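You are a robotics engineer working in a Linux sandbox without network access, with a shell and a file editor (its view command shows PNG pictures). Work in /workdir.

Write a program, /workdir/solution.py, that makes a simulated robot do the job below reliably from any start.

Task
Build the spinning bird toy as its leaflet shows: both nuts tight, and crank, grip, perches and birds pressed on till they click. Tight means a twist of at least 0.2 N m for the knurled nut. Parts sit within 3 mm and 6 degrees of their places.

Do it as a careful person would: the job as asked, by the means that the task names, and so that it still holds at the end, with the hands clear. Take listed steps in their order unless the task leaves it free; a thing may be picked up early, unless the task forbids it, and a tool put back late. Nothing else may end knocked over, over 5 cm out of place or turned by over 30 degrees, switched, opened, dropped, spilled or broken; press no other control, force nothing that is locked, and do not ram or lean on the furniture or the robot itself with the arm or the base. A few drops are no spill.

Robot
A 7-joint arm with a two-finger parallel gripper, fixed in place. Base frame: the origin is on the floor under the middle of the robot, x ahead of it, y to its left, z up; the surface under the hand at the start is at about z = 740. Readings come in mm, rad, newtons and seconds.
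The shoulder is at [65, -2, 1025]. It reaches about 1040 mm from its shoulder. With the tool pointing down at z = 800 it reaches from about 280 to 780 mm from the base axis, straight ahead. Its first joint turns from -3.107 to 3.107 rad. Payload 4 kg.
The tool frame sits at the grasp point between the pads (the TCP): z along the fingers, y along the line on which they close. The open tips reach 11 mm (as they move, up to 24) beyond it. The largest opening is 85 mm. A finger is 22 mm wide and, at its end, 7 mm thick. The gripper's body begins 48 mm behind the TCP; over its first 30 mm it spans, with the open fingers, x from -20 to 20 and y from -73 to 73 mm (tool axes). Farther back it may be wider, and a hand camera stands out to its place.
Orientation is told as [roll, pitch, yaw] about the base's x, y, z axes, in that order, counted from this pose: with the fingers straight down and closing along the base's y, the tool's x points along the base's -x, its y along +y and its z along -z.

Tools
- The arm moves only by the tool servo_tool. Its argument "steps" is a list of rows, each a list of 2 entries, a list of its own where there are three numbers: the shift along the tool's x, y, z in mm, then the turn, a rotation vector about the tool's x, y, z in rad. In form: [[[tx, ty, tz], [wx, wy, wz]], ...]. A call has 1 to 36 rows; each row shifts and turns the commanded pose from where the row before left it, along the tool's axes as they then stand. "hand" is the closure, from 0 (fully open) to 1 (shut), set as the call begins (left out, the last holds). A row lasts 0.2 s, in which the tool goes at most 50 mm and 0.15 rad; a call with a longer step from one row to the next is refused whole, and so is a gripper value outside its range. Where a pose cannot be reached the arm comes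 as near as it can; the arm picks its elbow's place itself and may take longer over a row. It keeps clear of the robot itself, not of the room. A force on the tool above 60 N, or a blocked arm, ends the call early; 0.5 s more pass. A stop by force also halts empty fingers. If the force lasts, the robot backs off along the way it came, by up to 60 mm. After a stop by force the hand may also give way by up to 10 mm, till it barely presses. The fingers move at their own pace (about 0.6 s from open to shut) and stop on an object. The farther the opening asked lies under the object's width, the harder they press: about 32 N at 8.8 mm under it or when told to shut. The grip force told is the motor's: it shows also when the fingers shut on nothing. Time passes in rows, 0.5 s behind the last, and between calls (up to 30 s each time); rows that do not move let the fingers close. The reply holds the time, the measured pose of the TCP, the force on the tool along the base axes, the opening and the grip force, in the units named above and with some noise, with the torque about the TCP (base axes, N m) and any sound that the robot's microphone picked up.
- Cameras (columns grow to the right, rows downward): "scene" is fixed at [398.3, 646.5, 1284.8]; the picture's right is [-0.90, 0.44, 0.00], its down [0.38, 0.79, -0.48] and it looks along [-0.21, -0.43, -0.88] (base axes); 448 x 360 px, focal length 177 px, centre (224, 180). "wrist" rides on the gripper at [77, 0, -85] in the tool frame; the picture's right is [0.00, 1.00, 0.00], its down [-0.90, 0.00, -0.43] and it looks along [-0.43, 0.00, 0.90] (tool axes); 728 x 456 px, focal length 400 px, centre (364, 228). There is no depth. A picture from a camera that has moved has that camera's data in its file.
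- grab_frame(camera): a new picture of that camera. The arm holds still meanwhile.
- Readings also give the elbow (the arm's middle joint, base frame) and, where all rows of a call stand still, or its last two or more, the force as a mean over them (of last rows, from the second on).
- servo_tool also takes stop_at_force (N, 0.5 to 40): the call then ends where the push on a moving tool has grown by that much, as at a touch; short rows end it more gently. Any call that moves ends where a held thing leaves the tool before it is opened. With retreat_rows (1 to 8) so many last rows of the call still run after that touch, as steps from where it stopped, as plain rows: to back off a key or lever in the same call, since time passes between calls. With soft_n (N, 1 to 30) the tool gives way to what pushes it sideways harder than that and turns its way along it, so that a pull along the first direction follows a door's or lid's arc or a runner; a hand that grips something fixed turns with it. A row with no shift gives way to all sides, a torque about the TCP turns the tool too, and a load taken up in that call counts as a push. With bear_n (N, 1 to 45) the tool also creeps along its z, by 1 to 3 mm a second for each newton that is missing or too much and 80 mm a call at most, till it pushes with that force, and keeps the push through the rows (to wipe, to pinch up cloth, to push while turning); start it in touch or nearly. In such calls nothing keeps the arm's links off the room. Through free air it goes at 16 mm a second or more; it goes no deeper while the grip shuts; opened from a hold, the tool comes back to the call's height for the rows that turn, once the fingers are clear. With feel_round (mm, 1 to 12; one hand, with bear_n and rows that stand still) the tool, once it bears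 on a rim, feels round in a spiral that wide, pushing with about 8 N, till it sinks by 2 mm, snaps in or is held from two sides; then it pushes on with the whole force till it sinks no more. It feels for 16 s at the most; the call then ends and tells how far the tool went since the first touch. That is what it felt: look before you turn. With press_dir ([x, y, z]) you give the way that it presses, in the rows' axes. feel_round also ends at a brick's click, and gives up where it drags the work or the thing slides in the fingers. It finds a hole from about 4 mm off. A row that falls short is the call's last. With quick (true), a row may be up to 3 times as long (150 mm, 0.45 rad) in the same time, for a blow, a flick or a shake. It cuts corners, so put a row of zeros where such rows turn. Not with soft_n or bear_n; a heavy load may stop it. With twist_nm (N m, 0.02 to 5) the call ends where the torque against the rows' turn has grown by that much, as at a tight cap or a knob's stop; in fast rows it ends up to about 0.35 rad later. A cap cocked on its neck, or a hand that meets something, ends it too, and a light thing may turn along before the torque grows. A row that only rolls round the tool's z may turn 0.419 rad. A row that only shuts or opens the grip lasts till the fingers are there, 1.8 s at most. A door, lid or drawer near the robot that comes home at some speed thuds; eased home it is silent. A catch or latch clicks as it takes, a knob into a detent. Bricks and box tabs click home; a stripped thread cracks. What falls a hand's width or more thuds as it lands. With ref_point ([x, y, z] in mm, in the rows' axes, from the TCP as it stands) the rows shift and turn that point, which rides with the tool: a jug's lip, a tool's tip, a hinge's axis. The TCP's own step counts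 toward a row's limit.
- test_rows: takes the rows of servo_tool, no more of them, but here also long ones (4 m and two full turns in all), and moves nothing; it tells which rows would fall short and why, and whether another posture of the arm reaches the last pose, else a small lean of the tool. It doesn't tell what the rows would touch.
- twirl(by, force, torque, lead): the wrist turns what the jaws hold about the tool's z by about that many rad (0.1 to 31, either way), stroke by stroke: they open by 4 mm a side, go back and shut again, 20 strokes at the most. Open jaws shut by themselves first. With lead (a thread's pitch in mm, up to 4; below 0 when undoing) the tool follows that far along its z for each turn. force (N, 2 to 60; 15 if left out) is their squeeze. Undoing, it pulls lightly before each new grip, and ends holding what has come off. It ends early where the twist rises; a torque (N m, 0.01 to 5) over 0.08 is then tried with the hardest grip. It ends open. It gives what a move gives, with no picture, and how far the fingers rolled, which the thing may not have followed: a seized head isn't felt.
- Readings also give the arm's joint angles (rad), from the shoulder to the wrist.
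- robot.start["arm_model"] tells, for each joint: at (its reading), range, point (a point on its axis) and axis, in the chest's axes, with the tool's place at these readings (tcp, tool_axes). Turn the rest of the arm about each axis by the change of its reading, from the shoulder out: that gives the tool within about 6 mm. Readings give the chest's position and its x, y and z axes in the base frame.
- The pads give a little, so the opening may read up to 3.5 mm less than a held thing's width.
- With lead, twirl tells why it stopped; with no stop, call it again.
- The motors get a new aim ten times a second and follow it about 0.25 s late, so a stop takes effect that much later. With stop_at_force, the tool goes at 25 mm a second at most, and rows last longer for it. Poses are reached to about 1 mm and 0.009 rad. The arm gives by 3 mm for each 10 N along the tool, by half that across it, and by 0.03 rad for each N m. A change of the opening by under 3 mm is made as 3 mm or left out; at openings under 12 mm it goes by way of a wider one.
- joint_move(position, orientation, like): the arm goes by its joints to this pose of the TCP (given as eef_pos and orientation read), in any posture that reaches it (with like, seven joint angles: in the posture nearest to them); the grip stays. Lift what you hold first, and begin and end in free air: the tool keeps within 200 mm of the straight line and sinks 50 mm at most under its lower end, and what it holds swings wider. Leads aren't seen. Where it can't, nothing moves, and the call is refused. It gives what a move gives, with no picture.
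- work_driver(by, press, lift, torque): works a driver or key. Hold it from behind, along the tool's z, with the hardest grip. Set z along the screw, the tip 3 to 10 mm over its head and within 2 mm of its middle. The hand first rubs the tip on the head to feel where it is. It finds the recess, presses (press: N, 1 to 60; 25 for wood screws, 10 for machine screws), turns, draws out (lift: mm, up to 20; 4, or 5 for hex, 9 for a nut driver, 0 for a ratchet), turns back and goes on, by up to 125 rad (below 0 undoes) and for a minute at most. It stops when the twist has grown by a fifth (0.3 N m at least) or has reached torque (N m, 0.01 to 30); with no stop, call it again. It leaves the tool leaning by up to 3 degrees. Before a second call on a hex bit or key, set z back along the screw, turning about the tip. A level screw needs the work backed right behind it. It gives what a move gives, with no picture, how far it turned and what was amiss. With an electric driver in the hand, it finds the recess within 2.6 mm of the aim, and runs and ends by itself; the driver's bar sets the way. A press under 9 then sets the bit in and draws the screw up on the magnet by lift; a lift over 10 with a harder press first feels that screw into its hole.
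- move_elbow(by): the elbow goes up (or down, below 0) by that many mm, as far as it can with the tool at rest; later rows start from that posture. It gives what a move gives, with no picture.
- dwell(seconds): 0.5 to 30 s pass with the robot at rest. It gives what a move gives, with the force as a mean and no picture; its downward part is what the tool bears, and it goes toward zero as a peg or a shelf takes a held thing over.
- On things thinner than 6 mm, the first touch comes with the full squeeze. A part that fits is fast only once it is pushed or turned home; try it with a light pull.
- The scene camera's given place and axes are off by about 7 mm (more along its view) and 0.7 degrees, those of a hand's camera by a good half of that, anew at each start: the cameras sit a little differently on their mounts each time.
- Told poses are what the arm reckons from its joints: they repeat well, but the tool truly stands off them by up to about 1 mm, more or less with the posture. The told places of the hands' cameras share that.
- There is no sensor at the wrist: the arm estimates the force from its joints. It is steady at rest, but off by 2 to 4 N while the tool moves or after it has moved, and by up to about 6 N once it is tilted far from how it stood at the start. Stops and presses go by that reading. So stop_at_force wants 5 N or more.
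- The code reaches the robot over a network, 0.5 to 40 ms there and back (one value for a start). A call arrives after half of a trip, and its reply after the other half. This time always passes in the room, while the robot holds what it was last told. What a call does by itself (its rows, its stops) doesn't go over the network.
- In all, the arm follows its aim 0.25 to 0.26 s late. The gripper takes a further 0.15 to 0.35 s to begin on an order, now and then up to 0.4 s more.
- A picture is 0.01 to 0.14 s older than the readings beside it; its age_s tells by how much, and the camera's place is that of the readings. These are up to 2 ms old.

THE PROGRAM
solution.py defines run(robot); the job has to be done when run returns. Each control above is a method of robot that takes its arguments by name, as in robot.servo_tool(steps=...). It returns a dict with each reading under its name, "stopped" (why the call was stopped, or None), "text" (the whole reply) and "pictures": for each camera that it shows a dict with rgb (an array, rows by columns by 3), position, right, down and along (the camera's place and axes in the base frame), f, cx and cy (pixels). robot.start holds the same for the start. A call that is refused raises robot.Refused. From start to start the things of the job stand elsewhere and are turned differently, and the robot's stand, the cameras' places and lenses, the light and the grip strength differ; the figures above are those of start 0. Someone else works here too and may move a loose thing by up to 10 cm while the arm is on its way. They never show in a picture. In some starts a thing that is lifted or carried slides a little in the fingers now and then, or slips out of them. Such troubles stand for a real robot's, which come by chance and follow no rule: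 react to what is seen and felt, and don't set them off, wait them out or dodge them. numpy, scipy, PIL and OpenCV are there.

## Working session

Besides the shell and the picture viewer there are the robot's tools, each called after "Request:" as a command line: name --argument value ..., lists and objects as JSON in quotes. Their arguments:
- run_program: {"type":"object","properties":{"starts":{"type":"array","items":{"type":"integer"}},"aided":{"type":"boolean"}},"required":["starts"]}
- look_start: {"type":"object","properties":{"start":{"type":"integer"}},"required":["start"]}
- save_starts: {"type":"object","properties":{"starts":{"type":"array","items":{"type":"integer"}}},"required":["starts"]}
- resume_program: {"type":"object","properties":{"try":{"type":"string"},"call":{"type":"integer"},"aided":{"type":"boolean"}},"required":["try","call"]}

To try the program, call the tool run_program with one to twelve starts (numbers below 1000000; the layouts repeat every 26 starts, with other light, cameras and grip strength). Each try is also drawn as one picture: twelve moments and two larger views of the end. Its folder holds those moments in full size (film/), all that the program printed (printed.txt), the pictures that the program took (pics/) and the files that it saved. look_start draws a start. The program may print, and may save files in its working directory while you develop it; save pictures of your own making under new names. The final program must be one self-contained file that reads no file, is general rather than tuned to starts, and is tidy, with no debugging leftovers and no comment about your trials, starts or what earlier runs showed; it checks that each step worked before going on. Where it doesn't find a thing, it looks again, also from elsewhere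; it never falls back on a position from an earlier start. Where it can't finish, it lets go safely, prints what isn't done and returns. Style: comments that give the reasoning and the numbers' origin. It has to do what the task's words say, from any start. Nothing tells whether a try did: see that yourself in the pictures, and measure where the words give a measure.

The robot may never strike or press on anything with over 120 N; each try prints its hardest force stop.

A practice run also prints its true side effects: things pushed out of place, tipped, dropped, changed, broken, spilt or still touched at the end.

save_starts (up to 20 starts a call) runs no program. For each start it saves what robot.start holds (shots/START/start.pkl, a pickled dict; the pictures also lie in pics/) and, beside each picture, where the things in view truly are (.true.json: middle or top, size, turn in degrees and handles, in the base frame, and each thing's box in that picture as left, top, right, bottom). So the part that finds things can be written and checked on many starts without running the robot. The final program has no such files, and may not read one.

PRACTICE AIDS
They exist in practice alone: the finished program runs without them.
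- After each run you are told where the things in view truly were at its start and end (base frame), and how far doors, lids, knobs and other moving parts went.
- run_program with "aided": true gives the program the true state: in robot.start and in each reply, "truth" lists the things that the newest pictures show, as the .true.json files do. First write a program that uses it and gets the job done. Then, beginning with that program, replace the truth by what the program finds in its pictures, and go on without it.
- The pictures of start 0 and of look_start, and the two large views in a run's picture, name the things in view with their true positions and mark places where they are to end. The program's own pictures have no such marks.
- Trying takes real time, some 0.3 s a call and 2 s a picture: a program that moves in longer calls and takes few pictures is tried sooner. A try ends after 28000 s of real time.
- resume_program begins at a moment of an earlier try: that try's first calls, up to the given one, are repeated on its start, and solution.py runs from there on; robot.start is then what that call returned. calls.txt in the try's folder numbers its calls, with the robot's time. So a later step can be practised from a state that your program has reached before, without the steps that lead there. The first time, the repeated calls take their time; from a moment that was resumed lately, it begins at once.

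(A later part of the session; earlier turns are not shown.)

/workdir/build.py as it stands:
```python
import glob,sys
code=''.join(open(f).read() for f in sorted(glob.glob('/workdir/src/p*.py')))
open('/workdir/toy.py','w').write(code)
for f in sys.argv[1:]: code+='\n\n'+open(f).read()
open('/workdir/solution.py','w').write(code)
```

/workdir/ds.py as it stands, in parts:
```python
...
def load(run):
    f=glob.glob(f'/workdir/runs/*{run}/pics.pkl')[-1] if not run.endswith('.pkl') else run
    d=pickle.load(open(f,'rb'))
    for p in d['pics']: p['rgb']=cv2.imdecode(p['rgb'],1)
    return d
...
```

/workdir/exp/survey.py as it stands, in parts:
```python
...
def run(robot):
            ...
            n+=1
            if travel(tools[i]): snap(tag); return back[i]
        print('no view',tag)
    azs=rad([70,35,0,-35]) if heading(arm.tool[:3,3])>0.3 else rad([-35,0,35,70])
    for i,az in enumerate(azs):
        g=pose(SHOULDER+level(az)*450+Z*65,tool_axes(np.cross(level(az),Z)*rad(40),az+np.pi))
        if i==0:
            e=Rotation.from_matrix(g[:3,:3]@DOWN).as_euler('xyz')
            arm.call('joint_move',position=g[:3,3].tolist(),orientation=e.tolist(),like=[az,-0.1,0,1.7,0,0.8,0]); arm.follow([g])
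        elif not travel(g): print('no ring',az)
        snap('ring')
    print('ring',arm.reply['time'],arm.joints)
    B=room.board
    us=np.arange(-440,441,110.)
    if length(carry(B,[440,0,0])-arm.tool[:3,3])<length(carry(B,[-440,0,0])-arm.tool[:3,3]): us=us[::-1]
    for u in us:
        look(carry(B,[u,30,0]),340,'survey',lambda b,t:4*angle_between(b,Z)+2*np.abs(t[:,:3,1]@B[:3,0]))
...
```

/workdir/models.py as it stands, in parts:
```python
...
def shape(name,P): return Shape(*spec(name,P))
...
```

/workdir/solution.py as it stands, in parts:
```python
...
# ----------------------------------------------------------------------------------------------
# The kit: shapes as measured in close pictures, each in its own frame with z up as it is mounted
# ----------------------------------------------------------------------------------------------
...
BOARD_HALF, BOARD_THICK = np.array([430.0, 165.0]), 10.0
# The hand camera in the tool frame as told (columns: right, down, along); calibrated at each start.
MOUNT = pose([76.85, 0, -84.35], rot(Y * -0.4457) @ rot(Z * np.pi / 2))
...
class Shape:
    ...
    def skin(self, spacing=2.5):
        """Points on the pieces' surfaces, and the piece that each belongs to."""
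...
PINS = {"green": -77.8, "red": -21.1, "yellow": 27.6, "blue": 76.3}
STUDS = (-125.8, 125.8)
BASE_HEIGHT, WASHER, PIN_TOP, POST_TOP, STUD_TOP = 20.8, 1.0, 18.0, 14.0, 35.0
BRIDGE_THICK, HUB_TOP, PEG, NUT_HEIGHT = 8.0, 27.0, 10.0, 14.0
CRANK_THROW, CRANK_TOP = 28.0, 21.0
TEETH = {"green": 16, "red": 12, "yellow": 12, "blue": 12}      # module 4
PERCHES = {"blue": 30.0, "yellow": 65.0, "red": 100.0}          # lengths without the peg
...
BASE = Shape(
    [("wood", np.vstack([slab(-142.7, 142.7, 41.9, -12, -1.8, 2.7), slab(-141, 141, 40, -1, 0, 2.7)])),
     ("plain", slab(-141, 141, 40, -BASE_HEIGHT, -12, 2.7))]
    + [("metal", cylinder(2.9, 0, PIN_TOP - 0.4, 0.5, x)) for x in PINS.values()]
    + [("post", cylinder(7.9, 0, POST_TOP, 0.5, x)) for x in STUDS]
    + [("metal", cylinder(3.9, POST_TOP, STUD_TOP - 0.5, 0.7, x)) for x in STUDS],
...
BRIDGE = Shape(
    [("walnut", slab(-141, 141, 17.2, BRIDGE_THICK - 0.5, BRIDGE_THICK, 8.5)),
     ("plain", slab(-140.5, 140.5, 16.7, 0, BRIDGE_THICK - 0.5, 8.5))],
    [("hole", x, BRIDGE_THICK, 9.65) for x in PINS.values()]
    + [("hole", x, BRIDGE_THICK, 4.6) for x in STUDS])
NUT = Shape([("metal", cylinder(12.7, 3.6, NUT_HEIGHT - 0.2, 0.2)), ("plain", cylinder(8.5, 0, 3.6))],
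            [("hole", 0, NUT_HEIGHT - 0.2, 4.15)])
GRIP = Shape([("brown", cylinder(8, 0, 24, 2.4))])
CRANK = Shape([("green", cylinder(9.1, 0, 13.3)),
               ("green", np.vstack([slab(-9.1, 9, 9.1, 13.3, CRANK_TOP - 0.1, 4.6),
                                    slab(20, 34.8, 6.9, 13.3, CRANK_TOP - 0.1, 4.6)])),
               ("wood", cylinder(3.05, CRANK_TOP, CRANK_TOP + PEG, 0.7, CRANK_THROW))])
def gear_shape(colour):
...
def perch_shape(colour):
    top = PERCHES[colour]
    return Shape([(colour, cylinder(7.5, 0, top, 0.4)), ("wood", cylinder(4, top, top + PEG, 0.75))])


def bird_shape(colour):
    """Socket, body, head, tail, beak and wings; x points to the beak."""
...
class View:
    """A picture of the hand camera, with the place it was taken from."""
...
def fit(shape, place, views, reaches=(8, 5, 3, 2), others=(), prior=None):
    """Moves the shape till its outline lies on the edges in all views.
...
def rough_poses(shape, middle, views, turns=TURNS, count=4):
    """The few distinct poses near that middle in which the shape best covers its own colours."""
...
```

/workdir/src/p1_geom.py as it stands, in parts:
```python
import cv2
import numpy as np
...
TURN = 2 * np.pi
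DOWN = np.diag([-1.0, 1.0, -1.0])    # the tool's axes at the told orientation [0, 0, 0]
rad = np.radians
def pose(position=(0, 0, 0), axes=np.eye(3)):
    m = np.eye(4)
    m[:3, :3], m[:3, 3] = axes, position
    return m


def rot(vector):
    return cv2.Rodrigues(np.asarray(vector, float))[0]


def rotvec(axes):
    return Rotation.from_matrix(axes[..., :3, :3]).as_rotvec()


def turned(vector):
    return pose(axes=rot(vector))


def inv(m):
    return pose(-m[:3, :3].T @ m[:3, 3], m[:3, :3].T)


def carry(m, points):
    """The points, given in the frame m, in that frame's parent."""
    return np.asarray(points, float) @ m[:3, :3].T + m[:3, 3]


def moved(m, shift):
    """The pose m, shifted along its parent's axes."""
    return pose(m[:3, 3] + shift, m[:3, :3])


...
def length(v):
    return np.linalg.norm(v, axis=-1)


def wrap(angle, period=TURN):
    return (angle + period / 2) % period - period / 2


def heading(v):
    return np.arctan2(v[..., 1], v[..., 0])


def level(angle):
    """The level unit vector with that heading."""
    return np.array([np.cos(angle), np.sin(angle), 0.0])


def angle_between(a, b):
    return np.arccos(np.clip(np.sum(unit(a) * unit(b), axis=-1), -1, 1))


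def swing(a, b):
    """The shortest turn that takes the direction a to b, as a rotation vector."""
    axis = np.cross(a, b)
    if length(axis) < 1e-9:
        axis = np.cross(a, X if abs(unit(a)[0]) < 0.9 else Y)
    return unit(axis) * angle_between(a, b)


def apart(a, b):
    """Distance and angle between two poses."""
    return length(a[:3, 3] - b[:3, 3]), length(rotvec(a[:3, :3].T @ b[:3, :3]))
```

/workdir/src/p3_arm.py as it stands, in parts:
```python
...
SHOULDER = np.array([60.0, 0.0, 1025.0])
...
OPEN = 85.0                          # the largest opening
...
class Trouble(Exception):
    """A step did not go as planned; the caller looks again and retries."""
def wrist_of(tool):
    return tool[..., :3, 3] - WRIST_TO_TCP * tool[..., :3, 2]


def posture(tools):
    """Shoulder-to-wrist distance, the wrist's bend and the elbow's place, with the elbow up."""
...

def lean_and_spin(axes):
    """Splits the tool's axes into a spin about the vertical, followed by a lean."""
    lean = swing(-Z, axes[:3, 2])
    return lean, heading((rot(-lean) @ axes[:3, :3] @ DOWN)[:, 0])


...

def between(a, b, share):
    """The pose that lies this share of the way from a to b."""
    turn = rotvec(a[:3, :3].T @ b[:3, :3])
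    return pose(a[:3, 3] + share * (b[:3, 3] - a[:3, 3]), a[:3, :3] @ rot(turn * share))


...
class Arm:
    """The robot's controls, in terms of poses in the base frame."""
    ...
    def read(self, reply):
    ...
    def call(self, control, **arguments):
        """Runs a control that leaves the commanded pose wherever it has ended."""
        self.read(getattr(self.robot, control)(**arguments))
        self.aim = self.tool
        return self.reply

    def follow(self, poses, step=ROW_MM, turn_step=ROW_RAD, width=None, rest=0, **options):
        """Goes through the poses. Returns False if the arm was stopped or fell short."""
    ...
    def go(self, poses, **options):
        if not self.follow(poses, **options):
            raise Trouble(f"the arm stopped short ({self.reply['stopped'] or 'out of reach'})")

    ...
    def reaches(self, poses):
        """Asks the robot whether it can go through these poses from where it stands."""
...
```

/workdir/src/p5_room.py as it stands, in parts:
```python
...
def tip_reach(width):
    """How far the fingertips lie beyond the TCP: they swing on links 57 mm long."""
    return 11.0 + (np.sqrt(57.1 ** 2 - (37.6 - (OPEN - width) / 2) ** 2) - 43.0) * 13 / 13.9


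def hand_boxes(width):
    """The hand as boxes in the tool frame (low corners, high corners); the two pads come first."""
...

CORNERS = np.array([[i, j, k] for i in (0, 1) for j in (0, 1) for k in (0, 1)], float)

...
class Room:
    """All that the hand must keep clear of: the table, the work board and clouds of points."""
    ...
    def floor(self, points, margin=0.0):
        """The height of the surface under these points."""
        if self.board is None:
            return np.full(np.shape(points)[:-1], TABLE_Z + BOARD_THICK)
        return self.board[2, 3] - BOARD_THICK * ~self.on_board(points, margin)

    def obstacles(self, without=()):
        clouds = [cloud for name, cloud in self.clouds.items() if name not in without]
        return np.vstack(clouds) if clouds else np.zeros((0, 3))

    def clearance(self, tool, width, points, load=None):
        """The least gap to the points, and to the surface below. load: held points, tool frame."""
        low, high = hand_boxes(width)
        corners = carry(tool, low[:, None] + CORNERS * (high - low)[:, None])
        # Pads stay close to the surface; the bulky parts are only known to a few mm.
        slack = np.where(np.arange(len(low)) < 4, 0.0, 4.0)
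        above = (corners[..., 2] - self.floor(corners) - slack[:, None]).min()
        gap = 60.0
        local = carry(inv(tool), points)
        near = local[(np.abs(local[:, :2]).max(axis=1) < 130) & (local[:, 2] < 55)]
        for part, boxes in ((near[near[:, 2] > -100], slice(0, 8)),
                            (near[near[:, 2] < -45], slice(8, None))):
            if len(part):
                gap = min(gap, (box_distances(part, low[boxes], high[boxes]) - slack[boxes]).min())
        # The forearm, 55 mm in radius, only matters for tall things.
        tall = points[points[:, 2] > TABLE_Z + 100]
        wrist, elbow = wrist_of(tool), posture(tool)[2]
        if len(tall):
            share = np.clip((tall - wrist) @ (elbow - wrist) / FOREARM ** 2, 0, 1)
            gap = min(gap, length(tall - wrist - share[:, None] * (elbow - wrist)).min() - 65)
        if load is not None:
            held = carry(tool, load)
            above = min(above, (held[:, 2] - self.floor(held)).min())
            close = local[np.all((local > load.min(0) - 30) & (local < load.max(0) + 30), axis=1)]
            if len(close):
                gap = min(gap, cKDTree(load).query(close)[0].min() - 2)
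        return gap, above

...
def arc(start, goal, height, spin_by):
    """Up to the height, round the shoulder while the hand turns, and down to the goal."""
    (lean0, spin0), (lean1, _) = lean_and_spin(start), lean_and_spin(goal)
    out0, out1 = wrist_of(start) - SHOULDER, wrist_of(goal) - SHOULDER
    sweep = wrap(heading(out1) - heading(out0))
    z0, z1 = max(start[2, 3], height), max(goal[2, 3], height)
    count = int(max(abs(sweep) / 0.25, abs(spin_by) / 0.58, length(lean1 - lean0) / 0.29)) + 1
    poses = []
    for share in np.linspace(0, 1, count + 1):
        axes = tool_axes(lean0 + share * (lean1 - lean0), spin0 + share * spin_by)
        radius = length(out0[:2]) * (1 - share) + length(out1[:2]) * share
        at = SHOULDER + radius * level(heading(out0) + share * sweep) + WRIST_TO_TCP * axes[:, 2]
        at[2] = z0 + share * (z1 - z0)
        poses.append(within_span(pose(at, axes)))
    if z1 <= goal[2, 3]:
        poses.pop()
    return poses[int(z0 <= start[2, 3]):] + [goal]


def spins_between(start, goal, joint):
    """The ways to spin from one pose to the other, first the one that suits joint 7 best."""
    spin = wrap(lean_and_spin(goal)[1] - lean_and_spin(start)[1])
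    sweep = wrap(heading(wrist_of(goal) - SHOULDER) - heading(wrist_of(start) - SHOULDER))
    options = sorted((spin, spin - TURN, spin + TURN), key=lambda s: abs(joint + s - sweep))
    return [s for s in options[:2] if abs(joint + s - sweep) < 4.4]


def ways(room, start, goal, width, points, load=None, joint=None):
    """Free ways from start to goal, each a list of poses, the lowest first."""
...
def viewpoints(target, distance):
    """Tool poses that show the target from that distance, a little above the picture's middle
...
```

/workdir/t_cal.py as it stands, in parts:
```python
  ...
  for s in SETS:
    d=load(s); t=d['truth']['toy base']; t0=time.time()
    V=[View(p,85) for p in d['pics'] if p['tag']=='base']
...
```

```bash
cd /workdir
python3 - <<'E'
s=open('/workdir/src/p3_arm.py').read()
a=s.index('def lean_and_spin'); b=s.index('def between')
s=s[:a]+'''def spin_of(tools):
    """The tool's turn about the vertical, leaving aside its lean."""
    return np.arctan2(-tools[..., 1, 0] - tools[..., 0, 1], tools[..., 1, 1] - tools[..., 0, 0])


def lean_of(tool):
    return swing(-Z, tool[:3, 2])


def tool_axes(lean, spin):
    return rot(lean) @ rot(Z * spin) @ DOWN


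def last_joint(tools):
    """Where joint 7 stands for these poses, roughly: at 0 the camera is on the far side."""
    return wrap(spin_of(tools) - heading(wrist_of(tools) - SHOULDER) - np.pi)


def strain(tools):
    """How near poses are to the arm's limits: 0 is at ease, from 1 on they are out of reach."""
    span, bend, _ = posture(tools)
    return np.max([(span - 680) / 48, (340 - span) / 70, (bend - 1.65) / 0.33,
                   (np.abs(last_joint(tools)) - 2.5) / 0.5, 0 * span], axis=0)


'''+s[b:]
open('/workdir/src/p3_arm.py','w').write(s)
s=open('/workdir/src/p5_room.py').read()
s=s.replace("(lean0, spin0), (lean1, _) = lean_and_spin(start), lean_and_spin(goal)","lean0, lean1, spin0 = lean_of(start), lean_of(goal), spin_of(start)")
s=s.replace("wrap(lean_and_spin(goal)[1] - lean_and_spin(start)[1])","wrap(spin_of(goal) - spin_of(start))")
s=s.replace('''    def clearance(self, tool, width, points, load=None):
        """The least gap to the points, and to the surface below. load: held points, tool frame."""
        low, high = hand_boxes(width)
        corners = carry(tool, low[:, None] + CORNERS * (high - low)[:, None])
        # Pads stay close to the surface; the bulky parts are only known to a few mm.
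        slack = np.where(np.arange(len(low)) < 4, 0.0, 4.0)
        above = (corners[..., 2] - self.floor(corners) - slack[:, None]).min()
        gap = 60.0
''','''    def headroom(self, tools, width):
        """How far the hand stays above the board or table, for each pose."""
        low, high = hand_boxes(width)
        corners = (low[:, None] + CORNERS * (high - low)[:, None]).reshape(-1, 3)
        corners = corners @ np.swapaxes(tools[..., :3, :3], -1, -2) + tools[..., None, :3, 3]
        return (corners[..., 2] - self.floor(corners) - np.repeat(SLACK, 8)).min(axis=-1)

    def clearance(self, tool, width, points, load=None):
        """The least gap to the points, and to the surface below. load: held points, tool frame."""
        low, high = hand_boxes(width)
        gap, above = 60.0, self.headroom(tool, width)
''').replace("- slack[boxes]","- SLACK[boxes]")
s=s.replace('''CORNERS = np.array(''','''# The fingers are measured; the bulky parts of the hand are only known to a few mm.
SLACK = np.array([0.0] * 4 + [2.0] * 2 + [4.0] * 7)
CORNERS = np.array(''')
open('/workdir/src/p5_room.py','w').write(s)
E
cat > src/p6_plan.py <<'E'


# ----------------------------------------------------------------------------------------------
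# How each part can be held, and the choice of a hold that suits both ends of a move
# ----------------------------------------------------------------------------------------------

APPROACH = 35.0      # the last stretch to a part is straight along the fingers
HOVER = 7.0          # a held part waits this far above its pin while the camera checks both


class Hold:
    """The tool's pose in a part's frame. Only a final hold is steady enough to mount the part."""

    def __init__(self, tips, pitch, width, cost, final=True, frame=np.eye(4)):
        # The fingers close along the frame's y and point down its z, turned by the pitch about y.
        axes = rot(Y * pitch) @ DOWN
        self.tool = frame @ pose(tips - axes[:, 2] * tip_reach(width), axes)
        self.width, self.cost, self.final = width, cost, final


def from_above(lowest, width, pitches, frame=np.eye(4), cost=0.0):
    """Holds along the part's axis, the pads' lower corners at that height."""
    return [Hold(Z * (lowest + 11 * abs(np.sin(pitch))), pitch, width, cost + 2 * abs(pitch), frame=frame)
            for pitch in rad(pitches)]


def from_aside(height, bite, width, frame=np.eye(4), final=True, pitches=range(-135, 136, 15)):
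    """Holds across the part's axis at that height, a pad's corner passing the axis by the bite.

    A lying part is stood up by one of these: at a pitch of 45 degrees the hand leans as much
    one way at the table as it leans the other way at the toy.
    """
    holds = []
    for pitch in rad([p for p in pitches if abs(p) >= 40]):
        side, (sin, cos) = np.sign(pitch), (abs(np.sin(pitch)), np.cos(pitch) + 1e-9)
        across = np.array([side * abs(cos), 0, -sin * np.sign(cos)])      # along the pad's end
        chord = bite * cos / sin + min(bite / abs(cos), 22) * across[2]
        tips = np.array([-side * bite, 0, height - chord / 2]) + 11 * across
        # With a negative pitch the camera is below at the toy, where it sees socket and peg.
        holds.append(Hold(tips, pitch, width, 0.4 + (pitch > 0), final and abs(pitch) < 1.1, frame))
    return holds


def spins(count):
    return np.array([turned(Z * TURN * k / count) for k in range(count)])


class Part:
    """A part of the kit: where it is, where it goes, and how it may be held and laid down.

    symmetry: turns about z after which it looks the same; freedom: turns it may be mounted in;
    entry: how far above its seat it first meets its pin; rests: its stable poses on a floor.
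    """

    def __init__(self, name, shape, holds, rests, parent=None, seat=(0, 0, 0), entry=PEG,
                 symmetry=1, freedom=24):
        self.name, self.shape, self.holds, self.rests = name, shape, holds, rests
        self.parent, self.seat, self.entry = parent, pose(seat), entry
        self.symmetry, self.freedom = symmetry, freedom
        self.kind = name.split()[-1]
        self.pose, self.mounted = None, False

    def middle(self):
        return carry(self.pose, self.shape.middle)

    def points(self, place=None):
        return carry(self.pose if place is None else place, self.shape.skin()[0])

    def same_poses(self):
        """The poses that look like the present one; a round part's first has its y level."""
        place = self.pose
        if self.symmetry == ROUND and abs(place[2, 2]) < 0.99:
            place = place @ turned(Z * heading(place[2, :2]))
        return place @ spins(self.symmetry)


ROUND = 24


def make_kit():
    """All parts by name, in the leaflet's order."""
    upright, crosswise = [np.eye(4)], turned(Z * np.pi / 2)
    both_ways = (np.eye(4), turned(Z * np.pi))
    leans = (0, -15, 15, -30, 30)

    def lying(radius):
        return [pose(Z * radius, rot(Y * side * np.pi / 2)) for side in (1, -1)]

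    def by_ends(size, bite):
        """Only to carry a short lying cylinder elsewhere."""
        frame = pose(Z * size / 2, rot(X * np.pi / 2))
        return [Hold(-Z * bite, 0, size, 0.5, False, frame @ turned(Y * side)) for side in (0,)]

    # The base is lifted by its two middle pins, between which its weight lies.
    between_pins = pose(X * (PINS["red"] + PINS["yellow"]) / 2) @ crosswise
    base = Part("base", BASE, [hold for way in both_ways for hold in from_above(
        3, PINS["yellow"] - PINS["red"] + 6, leans, between_pins @ way)], [pose(Z * BASE_HEIGHT)])
    kit = {"base": base}
    for colour, x in PINS.items():
        kit[f"{colour} gear"] = Part(
            f"{colour} gear", gear_shape(colour), from_above(11, 18.7, leans + (-45,)), upright, base,
            (x, 0, WASHER), PIN_TOP - WASHER, TEETH[colour], TEETH[colour])
    between_holes = pose(between_pins[:3, 3])
    kit["bridge"] = Part("bridge", BRIDGE, [hold for way in both_ways for hold in from_above(
        -2, 34, (0, -12, 12, -24, 24), between_holes @ way)], upright, base, (0, 0, POST_TOP),
        STUD_TOP - POST_TOP, freedom=1)
    for name, x in zip(("first nut", "second nut"), STUDS):
        # The wrist turns a nut about the tool's z, so the two must be in line.
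        holds = from_above(3, 25.6, (0,)) + from_aside(8, 11, 25.6, final=False)
        holds += [Hold(Z * 3, pitch, 25.6, 1.0, False) for pitch in rad([-30, -15, 15, 30])]
        kit[name] = Part(name, NUT, holds, upright + lying(13), base, (x, 0, POST_TOP + BRIDGE_THICK),
                         STUD_TOP - POST_TOP - BRIDGE_THICK, ROUND)
    # Crank and birds lie on a flank, so only their two ends are free to be held by.
    on_flank = [turned(X * side * np.pi / 2) for side in (1, -1)]
    bar = [pose(X * 12.9) @ crosswise @ way for way in both_ways]
    kit["crank"] = Part(
        "crank", CRANK, [hold for frame in bar for hold in
                         from_aside(17, 6.5, 44, frame) + from_above(8, 44, leans, frame)],
        [moved(rest, Z * 9) for rest in on_flank], kit["green gear"], (0, 0, HUB_TOP))
    kit["grip"] = Part("grip", GRIP, from_aside(13, 6.5, 16) + from_above(8, 16, leans), lying(8),
                       kit["crank"], (CRANK_THROW, 0, CRANK_TOP), symmetry=ROUND)
    for colour, top in PERCHES.items():
        kit[f"{colour} perch"] = Part(
            f"{colour} perch", perch_shape(colour),
            from_aside(max(top - 14, top * 0.65), 6, 15) + from_above(top - 20, 15, leans), lying(7.5),
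            kit[f"{colour} gear"], (0, 0, HUB_TOP), symmetry=ROUND)
    for colour, top in PERCHES.items():
        ends = [pose(X * -4) @ crosswise @ way for way in both_ways]
        kit[f"{colour} bird"] = Part(
            f"{colour} bird", bird_shape(colour),
            [hold for frame in ends for hold in from_aside(26.5, 7.5, 46, frame)],
            [moved(rest, Z * 9) for rest in on_flank], kit[f"{colour} perch"], (0, 0, top))
    return kit


class Option:
    """One hold at one pose of the part, with the opening that has room there."""

    def __init__(self, hold, place, cost):
        self.hold, self.place, self.cost = hold, place, cost
        self.tool = place @ hold.tool
        self.opening = None


def options(room, holds, places, least_headroom=0.8):
    """The pairs of hold and pose that the arm reaches with the hand above the floor, best first."""
    found = []
    for hold in holds:
        tools = places @ hold.tool
        backed = tools @ pose(-Z * APPROACH)
        strains = np.maximum(strain(tools), strain(backed))
        fits = (strains < 0.92) & (tools[:, 2, 2] < 0.05)
        for width in (hold.width, hold.width + 8):
            fits &= room.headroom(tools, width) > least_headroom
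        costs = hold.cost + 1.5 * strains ** 2 + 0.08 * last_joint(tools) ** 2
        found += [Option(hold, places[k], costs[k]) for k in np.flatnonzero(fits)]
    return sorted(found, key=lambda option: option.cost)


def has_room(room, option, points, margins, lift=0.0):
    """Checks the way in and out. The widest free opening is noted, and a tight spot costs more."""
    if option.opening is None:
        option.opening = 0.0
        points = points[length(points - option.tool[:3, 3]) < 480]
        way = [option.tool @ pose(-Z * back) for back in (0, APPROACH / 2, APPROACH)]
        raised = [moved(option.tool, Z * up) for up in (0, lift / 2, lift)]
        gap = min(room.clearance(tool, option.hold.width, points)[0] for tool in raised)
        for margin in margins if gap > 1.5 else ():
            opening = min(option.hold.width + margin, OPEN)
            gaps, aboves = zip(*[room.clearance(tool, opening, points) for tool in way])
            if min(gaps) > 1.5 and min(aboves) > 0.5:
                option.opening = opening
                option.cost += 3 / min(gap, *gaps) + 0.05 * (margins[0] - margin)
                break
    return option.opening > 0


def best_options(room, candidates, points, margins, lift, count=3):
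    """The few best candidates that have room."""
    found = []
    for option in candidates:
        if len(found) >= count and option.cost > sorted(o.cost for o in found)[count - 1]:
            break
        if has_room(room, option, points, margins, lift):
            found.append(option)
    return sorted(found, key=lambda option: option.cost)[:count]


PICK_MARGINS, RELEASE_MARGINS = (18, 12, 8), (12, 8)


def mounting_options(room, part, hold, seats):
    return best_options(room, options(room, [hold], seats), room.obstacles([part.name]),
                        RELEASE_MARGINS, part.entry + HOVER)


def direct_picks(room, part, places, ends):
    """Picks from one of the places, with a hold for which ends gives a cost at the far end."""
    candidates = options(room, list(ends), places)
    for option in candidates:
        option.cost += ends[option.hold]
    candidates.sort(key=lambda option: option.cost)
    return best_options(room, candidates, room.obstacles([part.name]), PICK_MARGINS, 20)


def free_spots(room, part, count=5):
    """Places on the board with room all round, at an easy reach and near the part."""
    grid = np.mgrid[-380:381:20, -120:121:20, 0:1].reshape(3, -1).T
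    spots = carry(room.board, grid)
    room_round = cKDTree(room.obstacles([part.name])[:, :2]).query(spots[:, :2])[0]
    costs = (np.abs(length((spots - SHOULDER)[:, :2]) - 500) / 100 - np.minimum(room_round, 110) / 25
             + length(spots - part.middle()) / 400 + 100 * (room_round < part.shape.radius + 12))
    found = []
    for index in np.argsort(costs):
        if costs[index] < 50 and len(found) < count and all(length(spots[index] - s) > 50 for s in found):
            found.append(spots[index])
    return found


def resting_poses(part, spot):
    """The part's stable poses round that spot, in every heading."""
    poses = np.concatenate([spins(24) @ moved(rest, -carry(rest, part.shape.middle) * [1, 1, 0])
                            for rest in part.rests])
    return pose(spot) @ poses


def staging_plan(room, part, ends):
    """A pick and a place to lay the part down, from where a final hold can be had."""
    points = room.obstacles([part.name])
    picks = best_options(room, options(room, part.holds, part.same_poses()), points, PICK_MARGINS, 20, 8)
    plans = []
    for spot in free_spots(room, part):
        places = resting_poses(part, spot)
        for pick in picks:
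            for put in options(room, [pick.hold], places, 0.3):
                onward = options(room, list(ends), put.place @ spins(part.symmetry)[::6])
                if onward:
                    best = min(option.cost + ends[option.hold] for option in onward)
                    plans.append((pick.cost + put.cost + best, pick, put))
        for _, pick, put in sorted(plans, key=lambda plan: plan[0])[:40]:
            if (has_room(room, put, points, RELEASE_MARGINS, 20)
                    and direct_picks(room, part, put.place @ spins(part.symmetry), ends)):
                return pick, put
        plans = []
    return None
E
cat > src/p8_job.py <<'E'


# ----------------------------------------------------------------------------------------------
# The job
# ----------------------------------------------------------------------------------------------

GOOD_FIT = 0.5       # right fits lay 0.65 to 0.9 of the outline on edges, wrong ones under 0.4


class Builder:
    def __init__(self, robot):
        self.robot, self.arm, self.room, self.kit = robot, Arm(robot), Room(), make_kit()
        self.base = self.kit["base"]
        self.mount_error = np.eye(4)
        self.part = self.hold = self.held = None     # what is in the hand, how, and its pose there

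    def log(self, *words):
        pass

    # -- knowing where things are

    def put(self, part, place):
        part.pose = place
        self.room.clouds[part.name] = part.points()

    def others(self, *without):
        return [(part.shape, part.pose) for part in self.kit.values()
                if part.pose is not None and part not in without]

    def snap(self):
        reply = self.arm.read(self.robot.grab_frame(camera="wrist"))
        view = View(reply["pictures"]["wrist"], self.arm.width, self.mount_error)
        self.arm.bias += self.arm.tool[:3, 3] - view.tool[:3, 3] if False else 0
        return view

    def travel(self, goal, width=None):
        """Goes to the goal through free air. Returns False if there is no way."""
        arm = self.arm
        load = None if self.part is None else carry(self.held, self.part.shape.skin(5.0)[0])
        points = self.room.obstacles([self.part.name] if self.part else [])
        for poses in ways(self.room, arm.aim, goal, max(arm.width, width or 0), points, load, arm.joints[6]):
            if arm.reaches(poses):
                arm.go(poses, width=width, rest=1)
                return True
        return False

    def look(self, target, distance, wish):
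        """A view of the target from where wish, given the directions to the camera, is least."""
        tools, backs = viewpoints(target, distance)
        strains = strain(tools)
        costs = (wish(backs, tools) + 3 * strains ** 2 + 1e3 * (strains > 0.9)
                 + length(tools[:, :3, 3] - self.arm.aim[:3, 3]) / 300
                 + 0.3 * np.abs(last_joint(tools) - self.arm.joints[6]))
        points = self.room.obstacles()
        around = points[np.abs(length(points - target) - distance / 2 - 20) < distance / 2 - 20] - target
        tries = 0
        for index in np.argsort(costs):
            if costs[index] > 500 or tries == 8:
                break
            along = around @ backs[index]
            if (np.any((along > 0) & (length(around) ** 2 - along ** 2 < 12 ** 2))
                    or min(self.room.clearance(tools[index], OPEN, points)) < 12):
                continue
            tries += 1
            if self.travel(tools[index], OPEN):
                return self.snap()
        return None

    def look_round(self, target, distance, count=2, slant=0.4):
        """Views of the target from directions at least 40 degrees apart, where that can be."""
        views = []
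        for _ in range(count):
            def wish(backs, _):
                return 3 * np.abs(angle_between(backs, Z) - slant) + sum(
                    8 * np.maximum(0.7 - angle_between(backs, view.eye - target), 0) for view in views)
            view = self.look(target, distance, wish) or self.look(target, distance + 70, wish)
            views += [view] if view else []
        if not views:
            raise Trouble("there is no place to look from")
        return views

    def guesses(self, part, middle, views):
        if part.kind == "nut":
            return [pose(middle - axes @ part.shape.middle, axes) for axes in
                    [np.eye(3)] + [rot(level(a) * 0.75) for a in np.arange(8) * TURN / 8]]
        found = rough_poses(part.shape, middle, views)
        if part.kind == "gear":
            found += [place @ turned(Z * np.pi / part.symmetry) for place in found]
        return found

    def measure(self, part):
        """Looks at a loose part from two sides. Returns whether it is where it was thought to be."""
        views = self.look_round(part.middle(), max(150, 110 + 1.1 * part.shape.radius))
        others = self.others(part)
        place, quality = fit(part.shape, part.pose, views, others=others)
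        if quality < 0.7 and part.kind not in ("base", "bridge"):
            fits = [fit(part.shape, guess, views, others=others)
                    for guess in self.guesses(part, part.middle(), views)]
            place, quality = max(fits + [(place, quality)], key=lambda found: found[1])
        self.log("measure", part, quality, place, views)
        if quality > GOOD_FIT:
            self.put(part, place)
        return quality > GOOD_FIT

    def calibrate(self):
        """Views of the base with the wrist spun all round give the camera's true seat."""
        views = []
        for joint, slant, distance in ((0, 0.1, 260), (-1.4, 0.7, 200), (-2.4, 0.3, 200), (-2.4, 0.8, 230),
                                       (0, 0.8, 200), (1.4, 0.7, 200), (2.4, 0.3, 170), (2.4, 0.8, 230)):
            view = self.look(self.base.pose[:3, 3], distance, lambda backs, tools: 4 * np.abs(
                angle_between(backs, Z) - slant) + 3 * np.abs(last_joint(tools) - joint))
            views += [view] if view else []
        self.mount_error, place, quality = calibrate(BASE, self.base.pose, views)
        self.log("calibrate", self.base, quality, place, views)
        self.put(self.base, place)

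    # -- handling

    def seats(self, part):
        """The poses in which the part may be mounted."""
        seat = pose(carry(part.parent.pose, part.seat[:3, 3]), self.base.pose[:3, :3])
        if part.kind == "gear" and part.name != "green gear":
            # Where the gear before it shows a tooth, this one must show a gap.
            before = self.kit[list(self.kit)[list(self.kit).index(part.name) - 1]]
            phase = heading((inv(self.base.pose) @ before.pose)[:3, 0]) * before.symmetry
            seat = seat @ turned(Z * (np.pi + (np.pi - phase) / part.symmetry))
        return seat @ spins(part.freedom)

    def grip_part(self, part, option):
        """Takes the part from where it lies."""
        arm, hold = self.arm, option.hold
        part.pose = option.place
        if not self.travel(option.tool @ pose(-Z * APPROACH), option.opening):
            raise Trouble(f"no way to the {part.name}")
        view = self.snap()
        place, quality = fit(part.shape, part.pose, [view], (6, 3, 2), self.others(part),
                             (part.pose, part.pose, [0.4] * 3 + [0.01] * 3))
        self.log("pregrasp", part, quality, place, [view])
        if quality < 0.4:
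            raise Trouble(f"the {part.name} is no longer where it was")
        goal = place @ hold.tool
        arm.go([goal @ pose(-Z * 12)])
        arm.go([goal], stop_at_force=8)
        arm.follow([], width=0, rest=1)
        self.log("closed", part, arm.width, apart(arm.tool, goal), arm.force)
        if not -4.5 < arm.width - hold.width < 2:
            raise Trouble(f"the fingers missed the {part.name}")
        self.part, self.hold, self.held = part, hold, inv(hold.tool)
        self.check_hold(self.snap())
        arm.go([moved(arm.aim, Z * 22)], step=12, rest=1)
        self.check_hold(self.snap())

    def check_hold(self, view):
        part = self.part
        expected = view.tool @ self.held
        pads = view.tool @ pose(Z * (tip_reach(self.arm.width) - 6))
        place, quality = fit(part.shape, expected, [view], (10, 6, 3, 2), self.others(part),
                             (expected, pads, [0.6, 0.6, 0.6, 0.015, 0.04, 0.015]))
        self.log("hold", part, quality, place, [view])
        if quality < 0.35:
            raise Trouble(f"the {part.name} is not in the fingers as it should be")
        self.held = inv(view.tool) @ place

    def let_go(self, opening):
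        self.arm.follow([], width=opening, rest=1)
        self.put(self.part, self.arm.tool @ self.held)
        self.part = None
        self.arm.go([self.arm.aim @ pose(-Z * APPROACH)], step=15)

    def lay_down(self, option):
        arm = self.arm
        if not self.travel(moved(option.place @ inv(self.held), Z * 20)):
            raise Trouble("no way to the free spot")
        self.check_hold(self.snap())
        goal = option.place @ inv(self.held)
        arm.go([moved(goal, Z * 6)])
        arm.follow([goal], step=2, stop_at_force=6)
        self.let_go(option.opening)

    def fetch(self, part):
        """Gets the part into a hold in which it can be mounted, laying it down anew if need be."""
        for _ in range(4):
            if not self.measure(part):
                raise Trouble(f"the {part.name} is not where it was")
            ends = {}
            for hold in part.holds:
                found = mounting_options(self.room, part, hold, self.seats(part)) if hold.final else []
                if found:
                    ends[hold] = found[0].cost - hold.cost
            picks = direct_picks(self.room, part, part.same_poses(), ends)
            self.log("plan", part, len(ends), [(o.cost, o.opening, o.tool[:3, 2]) for o in picks])
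            if picks:
                return self.grip_part(part, picks[0])
            plan = staging_plan(self.room, part, ends)
            if plan is None:
                raise Trouble(f"the {part.name} cannot be taken")
            self.grip_part(part, plan[0])
            self.lay_down(plan[1])
        raise Trouble(f"the {part.name} would not lie right")

    def line_up(self, part):
        """Brings the held part just above its pin. Returns the mounting option."""
        hold = copy.copy(self.hold)
        hold.tool = inv(self.held)
        for option in mounting_options(self.room, part, hold, self.seats(part)):
            up = self.base.pose[:3, 2]
            if self.travel(moved(option.tool, up * (part.entry + HOVER))):
                break
        else:
            raise Trouble(f"no way to the {part.name}'s place")
        view = self.snap()
        self.check_hold(view)
        parent = part.parent
        others = self.others(parent, part) + [(part.shape, view.tool @ self.held)]
        place, quality = fit(parent.shape, parent.pose, [view], (6, 3, 2), others,
                             (parent.pose, parent.pose, [0.3, 0.3, 0.1, 0.002, 0.002, 0.01]))
        self.log("parent", parent, quality, place, [view])
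        shift = carry(place, part.seat[:3, 3]) - carry(parent.pose, part.seat[:3, 3])
        option.place = moved(option.place, shift)
        option.tool = option.place @ inv(self.held)
        return option
E
sed -i 's/^import cv2$/import copy\n\nimport cv2/' src/p1_geom.py
cat > exp/dev.py <<'E'
import pickle,time,sys,traceback
np.set_printoptions(precision=2,suppress=True,linewidth=200)
NAMES={'toy base':'base','gear bridge':'bridge','green crank':'crank','crank grip':'grip'}
class Dev(Builder):
    n=0; pics=[]
    def snap(self):
        v=super().snap(); p=dict(self.arm.reply['pictures']['wrist']); p.update(width=self.arm.width,truth=self.arm.reply.get('truth'),tool=self.arm.tool,m=self.mount_error,tag='')
        p['rgb']=cv2.imencode('.png',p['rgb'])[1]; v.index=len(self.pics); self.pics.append(p); return v
    def log(self,what,*w):
        t=f"{self.arm.reply['time']:.0f} {what}"
        if len(w)==4 and isinstance(w[3],list) and w[3] and isinstance(w[3][0],View):
            part,q,place,views=w; ref=views[0].tool@self.held if what=='hold' else part.pose
            d=inv(views[0].tool if what=='hold' else np.eye(4))[:3,:3]
            print(t,part.name,f'q{q:.2f}','at',place[:3,3],'d',d@(place[:3,3]-ref[:3,3]),np.degrees(d@rotvec(place@inv(ref))),f'tilt {np.degrees(np.arccos(place[2,2])):.1f}','pics',[v.index for v in views])
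            for v in views: self.pics[v.index]['tag']+=f'{what} {part.name} {q:.2f};'; self.pics[v.index].setdefault('fits',[]).append((part.name,place))
        else: print(t,*[x.name if isinstance(x,Part) else np.round(x,2) if isinstance(x,(float,tuple,np.ndarray)) else x for x in w])
    def save(self): pickle.dump(dict(pics=self.pics),open('pics.pkl','wb'))
    def state(self,tag,goal=None):
        a=self.arm; r=a.reply; self.log(tag,'pos',a.tool[:3,3] if goal is None else a.tool[:3,3]-goal[:3,3],'F',a.force,'T',np.array(r['torque']),'w',a.width,r['stopped'],[l for l in r['text'].splitlines() if not l.startswith(('time','eef','orient','ft_','torque','grip_','joint a','elbow','chest'))])
    def aided_survey(self):
        arm=self.arm; T={}
        def note(r):
            for t in r.get('truth') or []:
                if 'size' in t: T[t['name']+(str(t['centre']) if 'nut' in t['name'] else '')]=t
        note(self.robot.start)
        azs=rad([70,35,0,-35]) if heading(arm.tool[:3,3])>0.3 else rad([-35,0,35,70])
        for i,az in enumerate(azs):
            g=pose(SHOULDER+level(az)*450+Z*65,tool_axes(np.cross(level(az),Z)*rad(40),az+np.pi))
            if i==0:
                e=Rotation.from_matrix(g[:3,:3]@DOWN).as_euler('xyz')
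                arm.call('joint_move',position=g[:3,3].tolist(),orientation=e.tolist(),like=[az,-0.1,0,1.7,0,0.8,0]); arm.follow([g])
            else: self.travel(g)
            v=self.snap(); note(arm.reply); B=[] if i==0 else B; B.append(arm.tool[:3,3]-v.tool[:3,3])
        arm.bias=np.mean(B,0); arm.aim=moved(arm.aim,-arm.bias)
        nuts=['first nut','second nut']
        for k,t in T.items():
            c=np.array(t['centre']); a=rot(Z*rad(t['yaw']))
            if 'board' in k: self.room.board=pose([*c[:2],750],a)
            if 'leaflet' in k:
                g=np.mgrid[-210:211:12,-96:97:12,-132:133:12].reshape(3,-1).T; g=g[np.abs(g[:,2]-(g[:,1]+96)*1.43+132-5)<14]
                self.room.clouds['leaflet']=carry(pose(c,a),g)
            n=nuts.pop(0) if 'nut' in k and nuts else NAMES.get(k,k)
            if n in self.kit:
                p=self.kit[n]
                if t['tilt']>60: a=a@rot(X*np.pi/2)
                self.put(p,pose(c-a@p.shape.middle,a))
        if self.room.board is None:
            t=T['gear bridge']; a=rot(Z*rad(t['yaw'])); print('no board'); self.room.board=pose([*(np.array(t['centre'])+a@[0,85,0])[:2],750],a)
        print('missing',[n for n,p in self.kit.items() if p.pose is None])
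E
cat > exp/e1.py <<'E'
def run(robot):
    b=Dev(robot); arm=b.arm
    try:
        b.aided_survey(); b.calibrate()
        for n in ['green gear','red gear','yellow gear','blue gear','bridge','first nut']:
            p=b.kit[n]; b.fetch(p); o=b.line_up(p); up=b.base.pose[:3,2]
            arm.go([moved(o.tool,up*(p.entry+2))],rest=1); b.state('above',o.tool); b.snap()
            if 'nut' in n:
                arm.follow([o.tool],step=2,stop_at_force=6); b.state('down',o.tool); b.snap()
                for k in range(3):
                    arm.call('twirl',by=20,lead=1.25,torque=0.25,force=15); b.state('twirl',o.tool); b.snap()
                    if 'twist' in arm.reply['text'] and 'no stop' not in arm.reply['text']: pass
                break
            arm.follow([moved(o.tool,-up*2)],step=3,stop_at_force=7); b.state('down',o.tool); b.snap()
            b.let_go(o.opening); b.measure(p); p.mounted=True; r=inv(b.base.pose)@p.pose; print('   REL',r[:3,3],np.degrees(rotvec(inv(o.place)@p.pose)))
    except Exception: traceback.print_exc(file=sys.stdout)
    b.save()
E
sed -i '/if False else 0/d' src/p8_job.py
python3 build.py exp/dev.py exp/e1.py; python3 -c "
import solution,time; t=time.time(); k=solution.make_kit(); print(time.time()-t,{n:len(p.holds) for n,p in k.items()})"
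```

```text
0.02304983139038086 {'base': 10, 'green gear': 6, 'red gear': 6, 'yellow gear': 6, 'blue gear': 6, 'bridge': 10, 'first nut': 19, 'second nut': 19, 'crank': 38, 'grip': 19, 'blue perch': 19, 'yellow perch': 19, 'red perch': 19, 'blue bird': 28, 'yellow bird': 28, 'red bird': 28}
```

Request:
run_program --starts '[104,118]' --aided true

```text
start 104: the program ran to its end; ended at 9 s after 3 calls; force stops 0; side effects: none; picture: runs/011_start104/film.png
truly, at the start (base frame, mm): toy base middle [590.0, 301.0, 778.0], turned -78.0 degrees; green gear middle [419.0, 562.0, 767.0], turned 93.0 degrees; red gear middle [507.0, 485.0, 765.0], turned 142.0 degrees; yellow gear middle [222.0, 412.0, 768.0], turned 48.0 degrees; blue gear middle [340.0, 305.0, 768.0], turned -156.0 degrees; gear bridge middle [478.0, 139.0, 761.0], turned -45.0 degrees; knurled nut middle [200.0, 482.0, 751.0], turned 72.0 degrees; knurled nut middle [255.0, 350.0, 757.0], turned -168.0 degrees; green crank middle [521.0, 23.0, 758.0], turned 95.0 degrees; crank grip middle [632.0, 68.0, 758.0], turned 74.0 degrees; red perch middle [764.0, 128.0, 805.0], turned -45.0 degrees; red bird middle [878.0, 53.0, 759.0], turned -11.0 degrees; yellow perch middle [711.0, 75.0, 787.0], turned -45.0 degrees; yellow bird middle [747.0, 204.0, 759.0], turned -11.0 degrees; blue perch middle [700.0, 33.0, 757.0], turned 65.0 degrees; blue bird middle [621.0, 24.0, 759.0], turned -36.0 degrees
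truly, at the end (base frame, mm): toy base middle [590.0, 301.0, 778.0], turned -78.0 degrees; green gear middle [419.0, 562.0, 767.0], turned 93.0 degrees; red gear middle [507.0, 485.0, 765.0], turned 142.0 degrees; yellow gear middle [222.0, 412.0, 768.0], turned 48.0 degrees; blue gear middle [340.0, 305.0, 768.0], turned -156.0 degrees; gear bridge middle [478.0, 139.0, 761.0], turned -45.0 degrees; knurled nut middle [200.0, 482.0, 751.0], turned 72.0 degrees; knurled nut middle [255.0, 350.0, 757.0], turned -168.0 degrees; green crank middle [521.0, 23.0, 758.0], turned 95.0 degrees; crank grip middle [632.0, 68.0, 758.0], turned 74.0 degrees; red perch middle [764.0, 128.0, 805.0], turned -45.0 degrees; red bird middle [878.0, 53.0, 759.0], turned -11.0 degrees; yellow perch middle [711.0, 75.0, 787.0], turned -45.0 degrees; yellow bird middle [747.0, 204.0, 759.0], turned -11.0 degrees; blue perch middle [700.0, 33.0, 757.0], turned 65.0 degrees; blue bird middle [621.0, 24.0, 759.0], turned -36.0 degrees
Traceback (most recent call last):
  File "solution.py", line 1347, in run
    b.aided_survey(); b.calibrate()
    ~~~~~~~~~~~~~~^^
  File "solution.py", line 1325, in aided_survey
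    v=self.snap(); note(arm.reply); B=[] if i==0 else B; B.append(arm.tool[:3,3]-v.tool[:3,3])
  File "solution.py", line 1299, in snap
    v=super().snap(); p=dict(self.arm.reply['pictures']['wrist']); p.update(width=self.arm.width,truth=self.arm.reply.get('truth'),tool=self.arm.tool,m=self.mount_error,tag='')
  File "solution.py", line 1101, in snap
    reply = self.arm.read(self.robot.grab_frame(camera="wrist"))
  File "solution.py", line 319, in read
    axes = Rotation.from_euler("xyz", reply["orientation"]).as_matrix() @ DOWN
                                      ~~~~~^^^^^^^^^^^^^^^
KeyError: 'orientation'

start 118: the program ran to its end; ended at 7 s after 3 calls; force stops 0; side effects: none; picture: runs/011_start118/film.png
truly, at the start (base frame, mm): toy base middle [597.0, 301.0, 778.0], turned -36.0 degrees; green gear middle [155.0, 507.0, 768.0], turned 63.0 degrees; red gear middle [267.0, 418.0, 768.0], turned 136.0 degrees; yellow gear middle [419.0, 405.0, 768.0], turned 55.0 degrees; blue gear middle [567.0, 539.0, 758.0], turned 102.0 degrees; gear bridge middle [465.0, 230.0, 761.0], turned -47.0 degrees; knurled nut middle [346.0, 608.0, 757.0], turned -129.0 degrees; knurled nut middle [282.0, 659.0, 751.0], turned 99.0 degrees; green crank middle [494.0, 57.0, 751.0], turned -54.0 degrees; crank grip middle [541.0, 224.0, 758.0], turned 100.0 degrees; red perch middle [751.0, 209.0, 805.0], turned -47.0 degrees; red bird middle [764.0, 1.0, 759.0], turned -74.0 degrees; yellow perch middle [696.0, 158.0, 787.0], turned -47.0 degrees; yellow bird middle [817.0, 239.0, 751.0], turned 138.0 degrees; blue perch middle [648.0, 66.0, 757.0], turned 40.0 degrees; blue bird middle [900.0, 142.0, 755.0], turned 96.0 degrees
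truly, at the end (base frame, mm): toy base middle [597.0, 301.0, 778.0], turned -36.0 degrees; green gear middle [155.0, 507.0, 768.0], turned 63.0 degrees; red gear middle [267.0, 418.0, 768.0], turned 136.0 degrees; yellow gear middle [419.0, 405.0, 768.0], turned 55.0 degrees; blue gear middle [567.0, 539.0, 758.0], turned 102.0 degrees; gear bridge middle [465.0, 230.0, 761.0], turned -47.0 degrees; knurled nut middle [346.0, 608.0, 757.0], turned -129.0 degrees; knurled nut middle [282.0, 659.0, 751.0], turned 99.0 degrees; green crank middle [494.0, 57.0, 751.0], turned -54.0 degrees; crank grip middle [541.0, 224.0, 758.0], turned 100.0 degrees; red perch middle [751.0, 209.0, 805.0], turned -47.0 degrees; red bird middle [764.0, 1.0, 759.0], turned -74.0 degrees; yellow perch middle [696.0, 158.0, 787.0], turned -47.0 degrees; yellow bird middle [817.0, 239.0, 751.0], turned 138.0 degrees; blue perch middle [648.0, 66.0, 757.0], turned 40.0 degrees; blue bird middle [900.0, 142.0, 755.0], turned 96.0 degrees
Traceback (most recent call last):
  File "solution.py", line 1347, in run
    b.aided_survey(); b.calibrate()
    ~~~~~~~~~~~~~~^^
  File "solution.py", line 1325, in aided_survey
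    v=self.snap(); note(arm.reply); B=[] if i==0 else B; B.append(arm.tool[:3,3]-v.tool[:3,3])
  File "solution.py", line 1299, in snap
    v=super().snap(); p=dict(self.arm.reply['pictures']['wrist']); p.update(width=self.arm.width,truth=self.arm.reply.get('truth'),tool=self.arm.tool,m=self.mount_error,tag='')
  File "solution.py", line 1101, in snap
    reply = self.arm.read(self.robot.grab_frame(camera="wrist"))
  File "solution.py", line 319, in read
    axes = Rotation.from_euler("xyz", reply["orientation"]).as_matrix() @ DOWN
                                      ~~~~~^^^^^^^^^^^^^^^
KeyError: 'orientation'
```

```bash
cd /workdir; python3 - <<'E'
s=open('/workdir/src/p8_job.py').read()
a=s.index('    def snap(self):'); b=s.index('    def travel')
s=s[:a]+'''    def snap(self):
        self.frame = self.robot.grab_frame(camera="wrist")
        return View(self.frame["pictures"]["wrist"], self.arm.width, self.mount_error)

'''+s[b:]
open('/workdir/src/p8_job.py','w').write(s)
s=open('/workdir/exp/dev.py').read()
s=s.replace("self.arm.reply['pictures']","self.frame['pictures']").replace("truth=self.arm.reply.get('truth')","truth=self.frame.get('truth')").replace("note(arm.reply)","note(self.frame)")
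open('/workdir/exp/dev.py','w').write(s)
E
python3 build.py exp/dev.py exp/e1.py; wc -l solution.py src/*.py
```

```text
  1359 solution.py
    87 src/p1_geom.py
   139 src/p2_parts.py
   143 src/p3_arm.py
   290 src/p4_vision.py
   166 src/p5_room.py
   245 src/p6_plan.py
   219 src/p8_job.py
  2648 total
```

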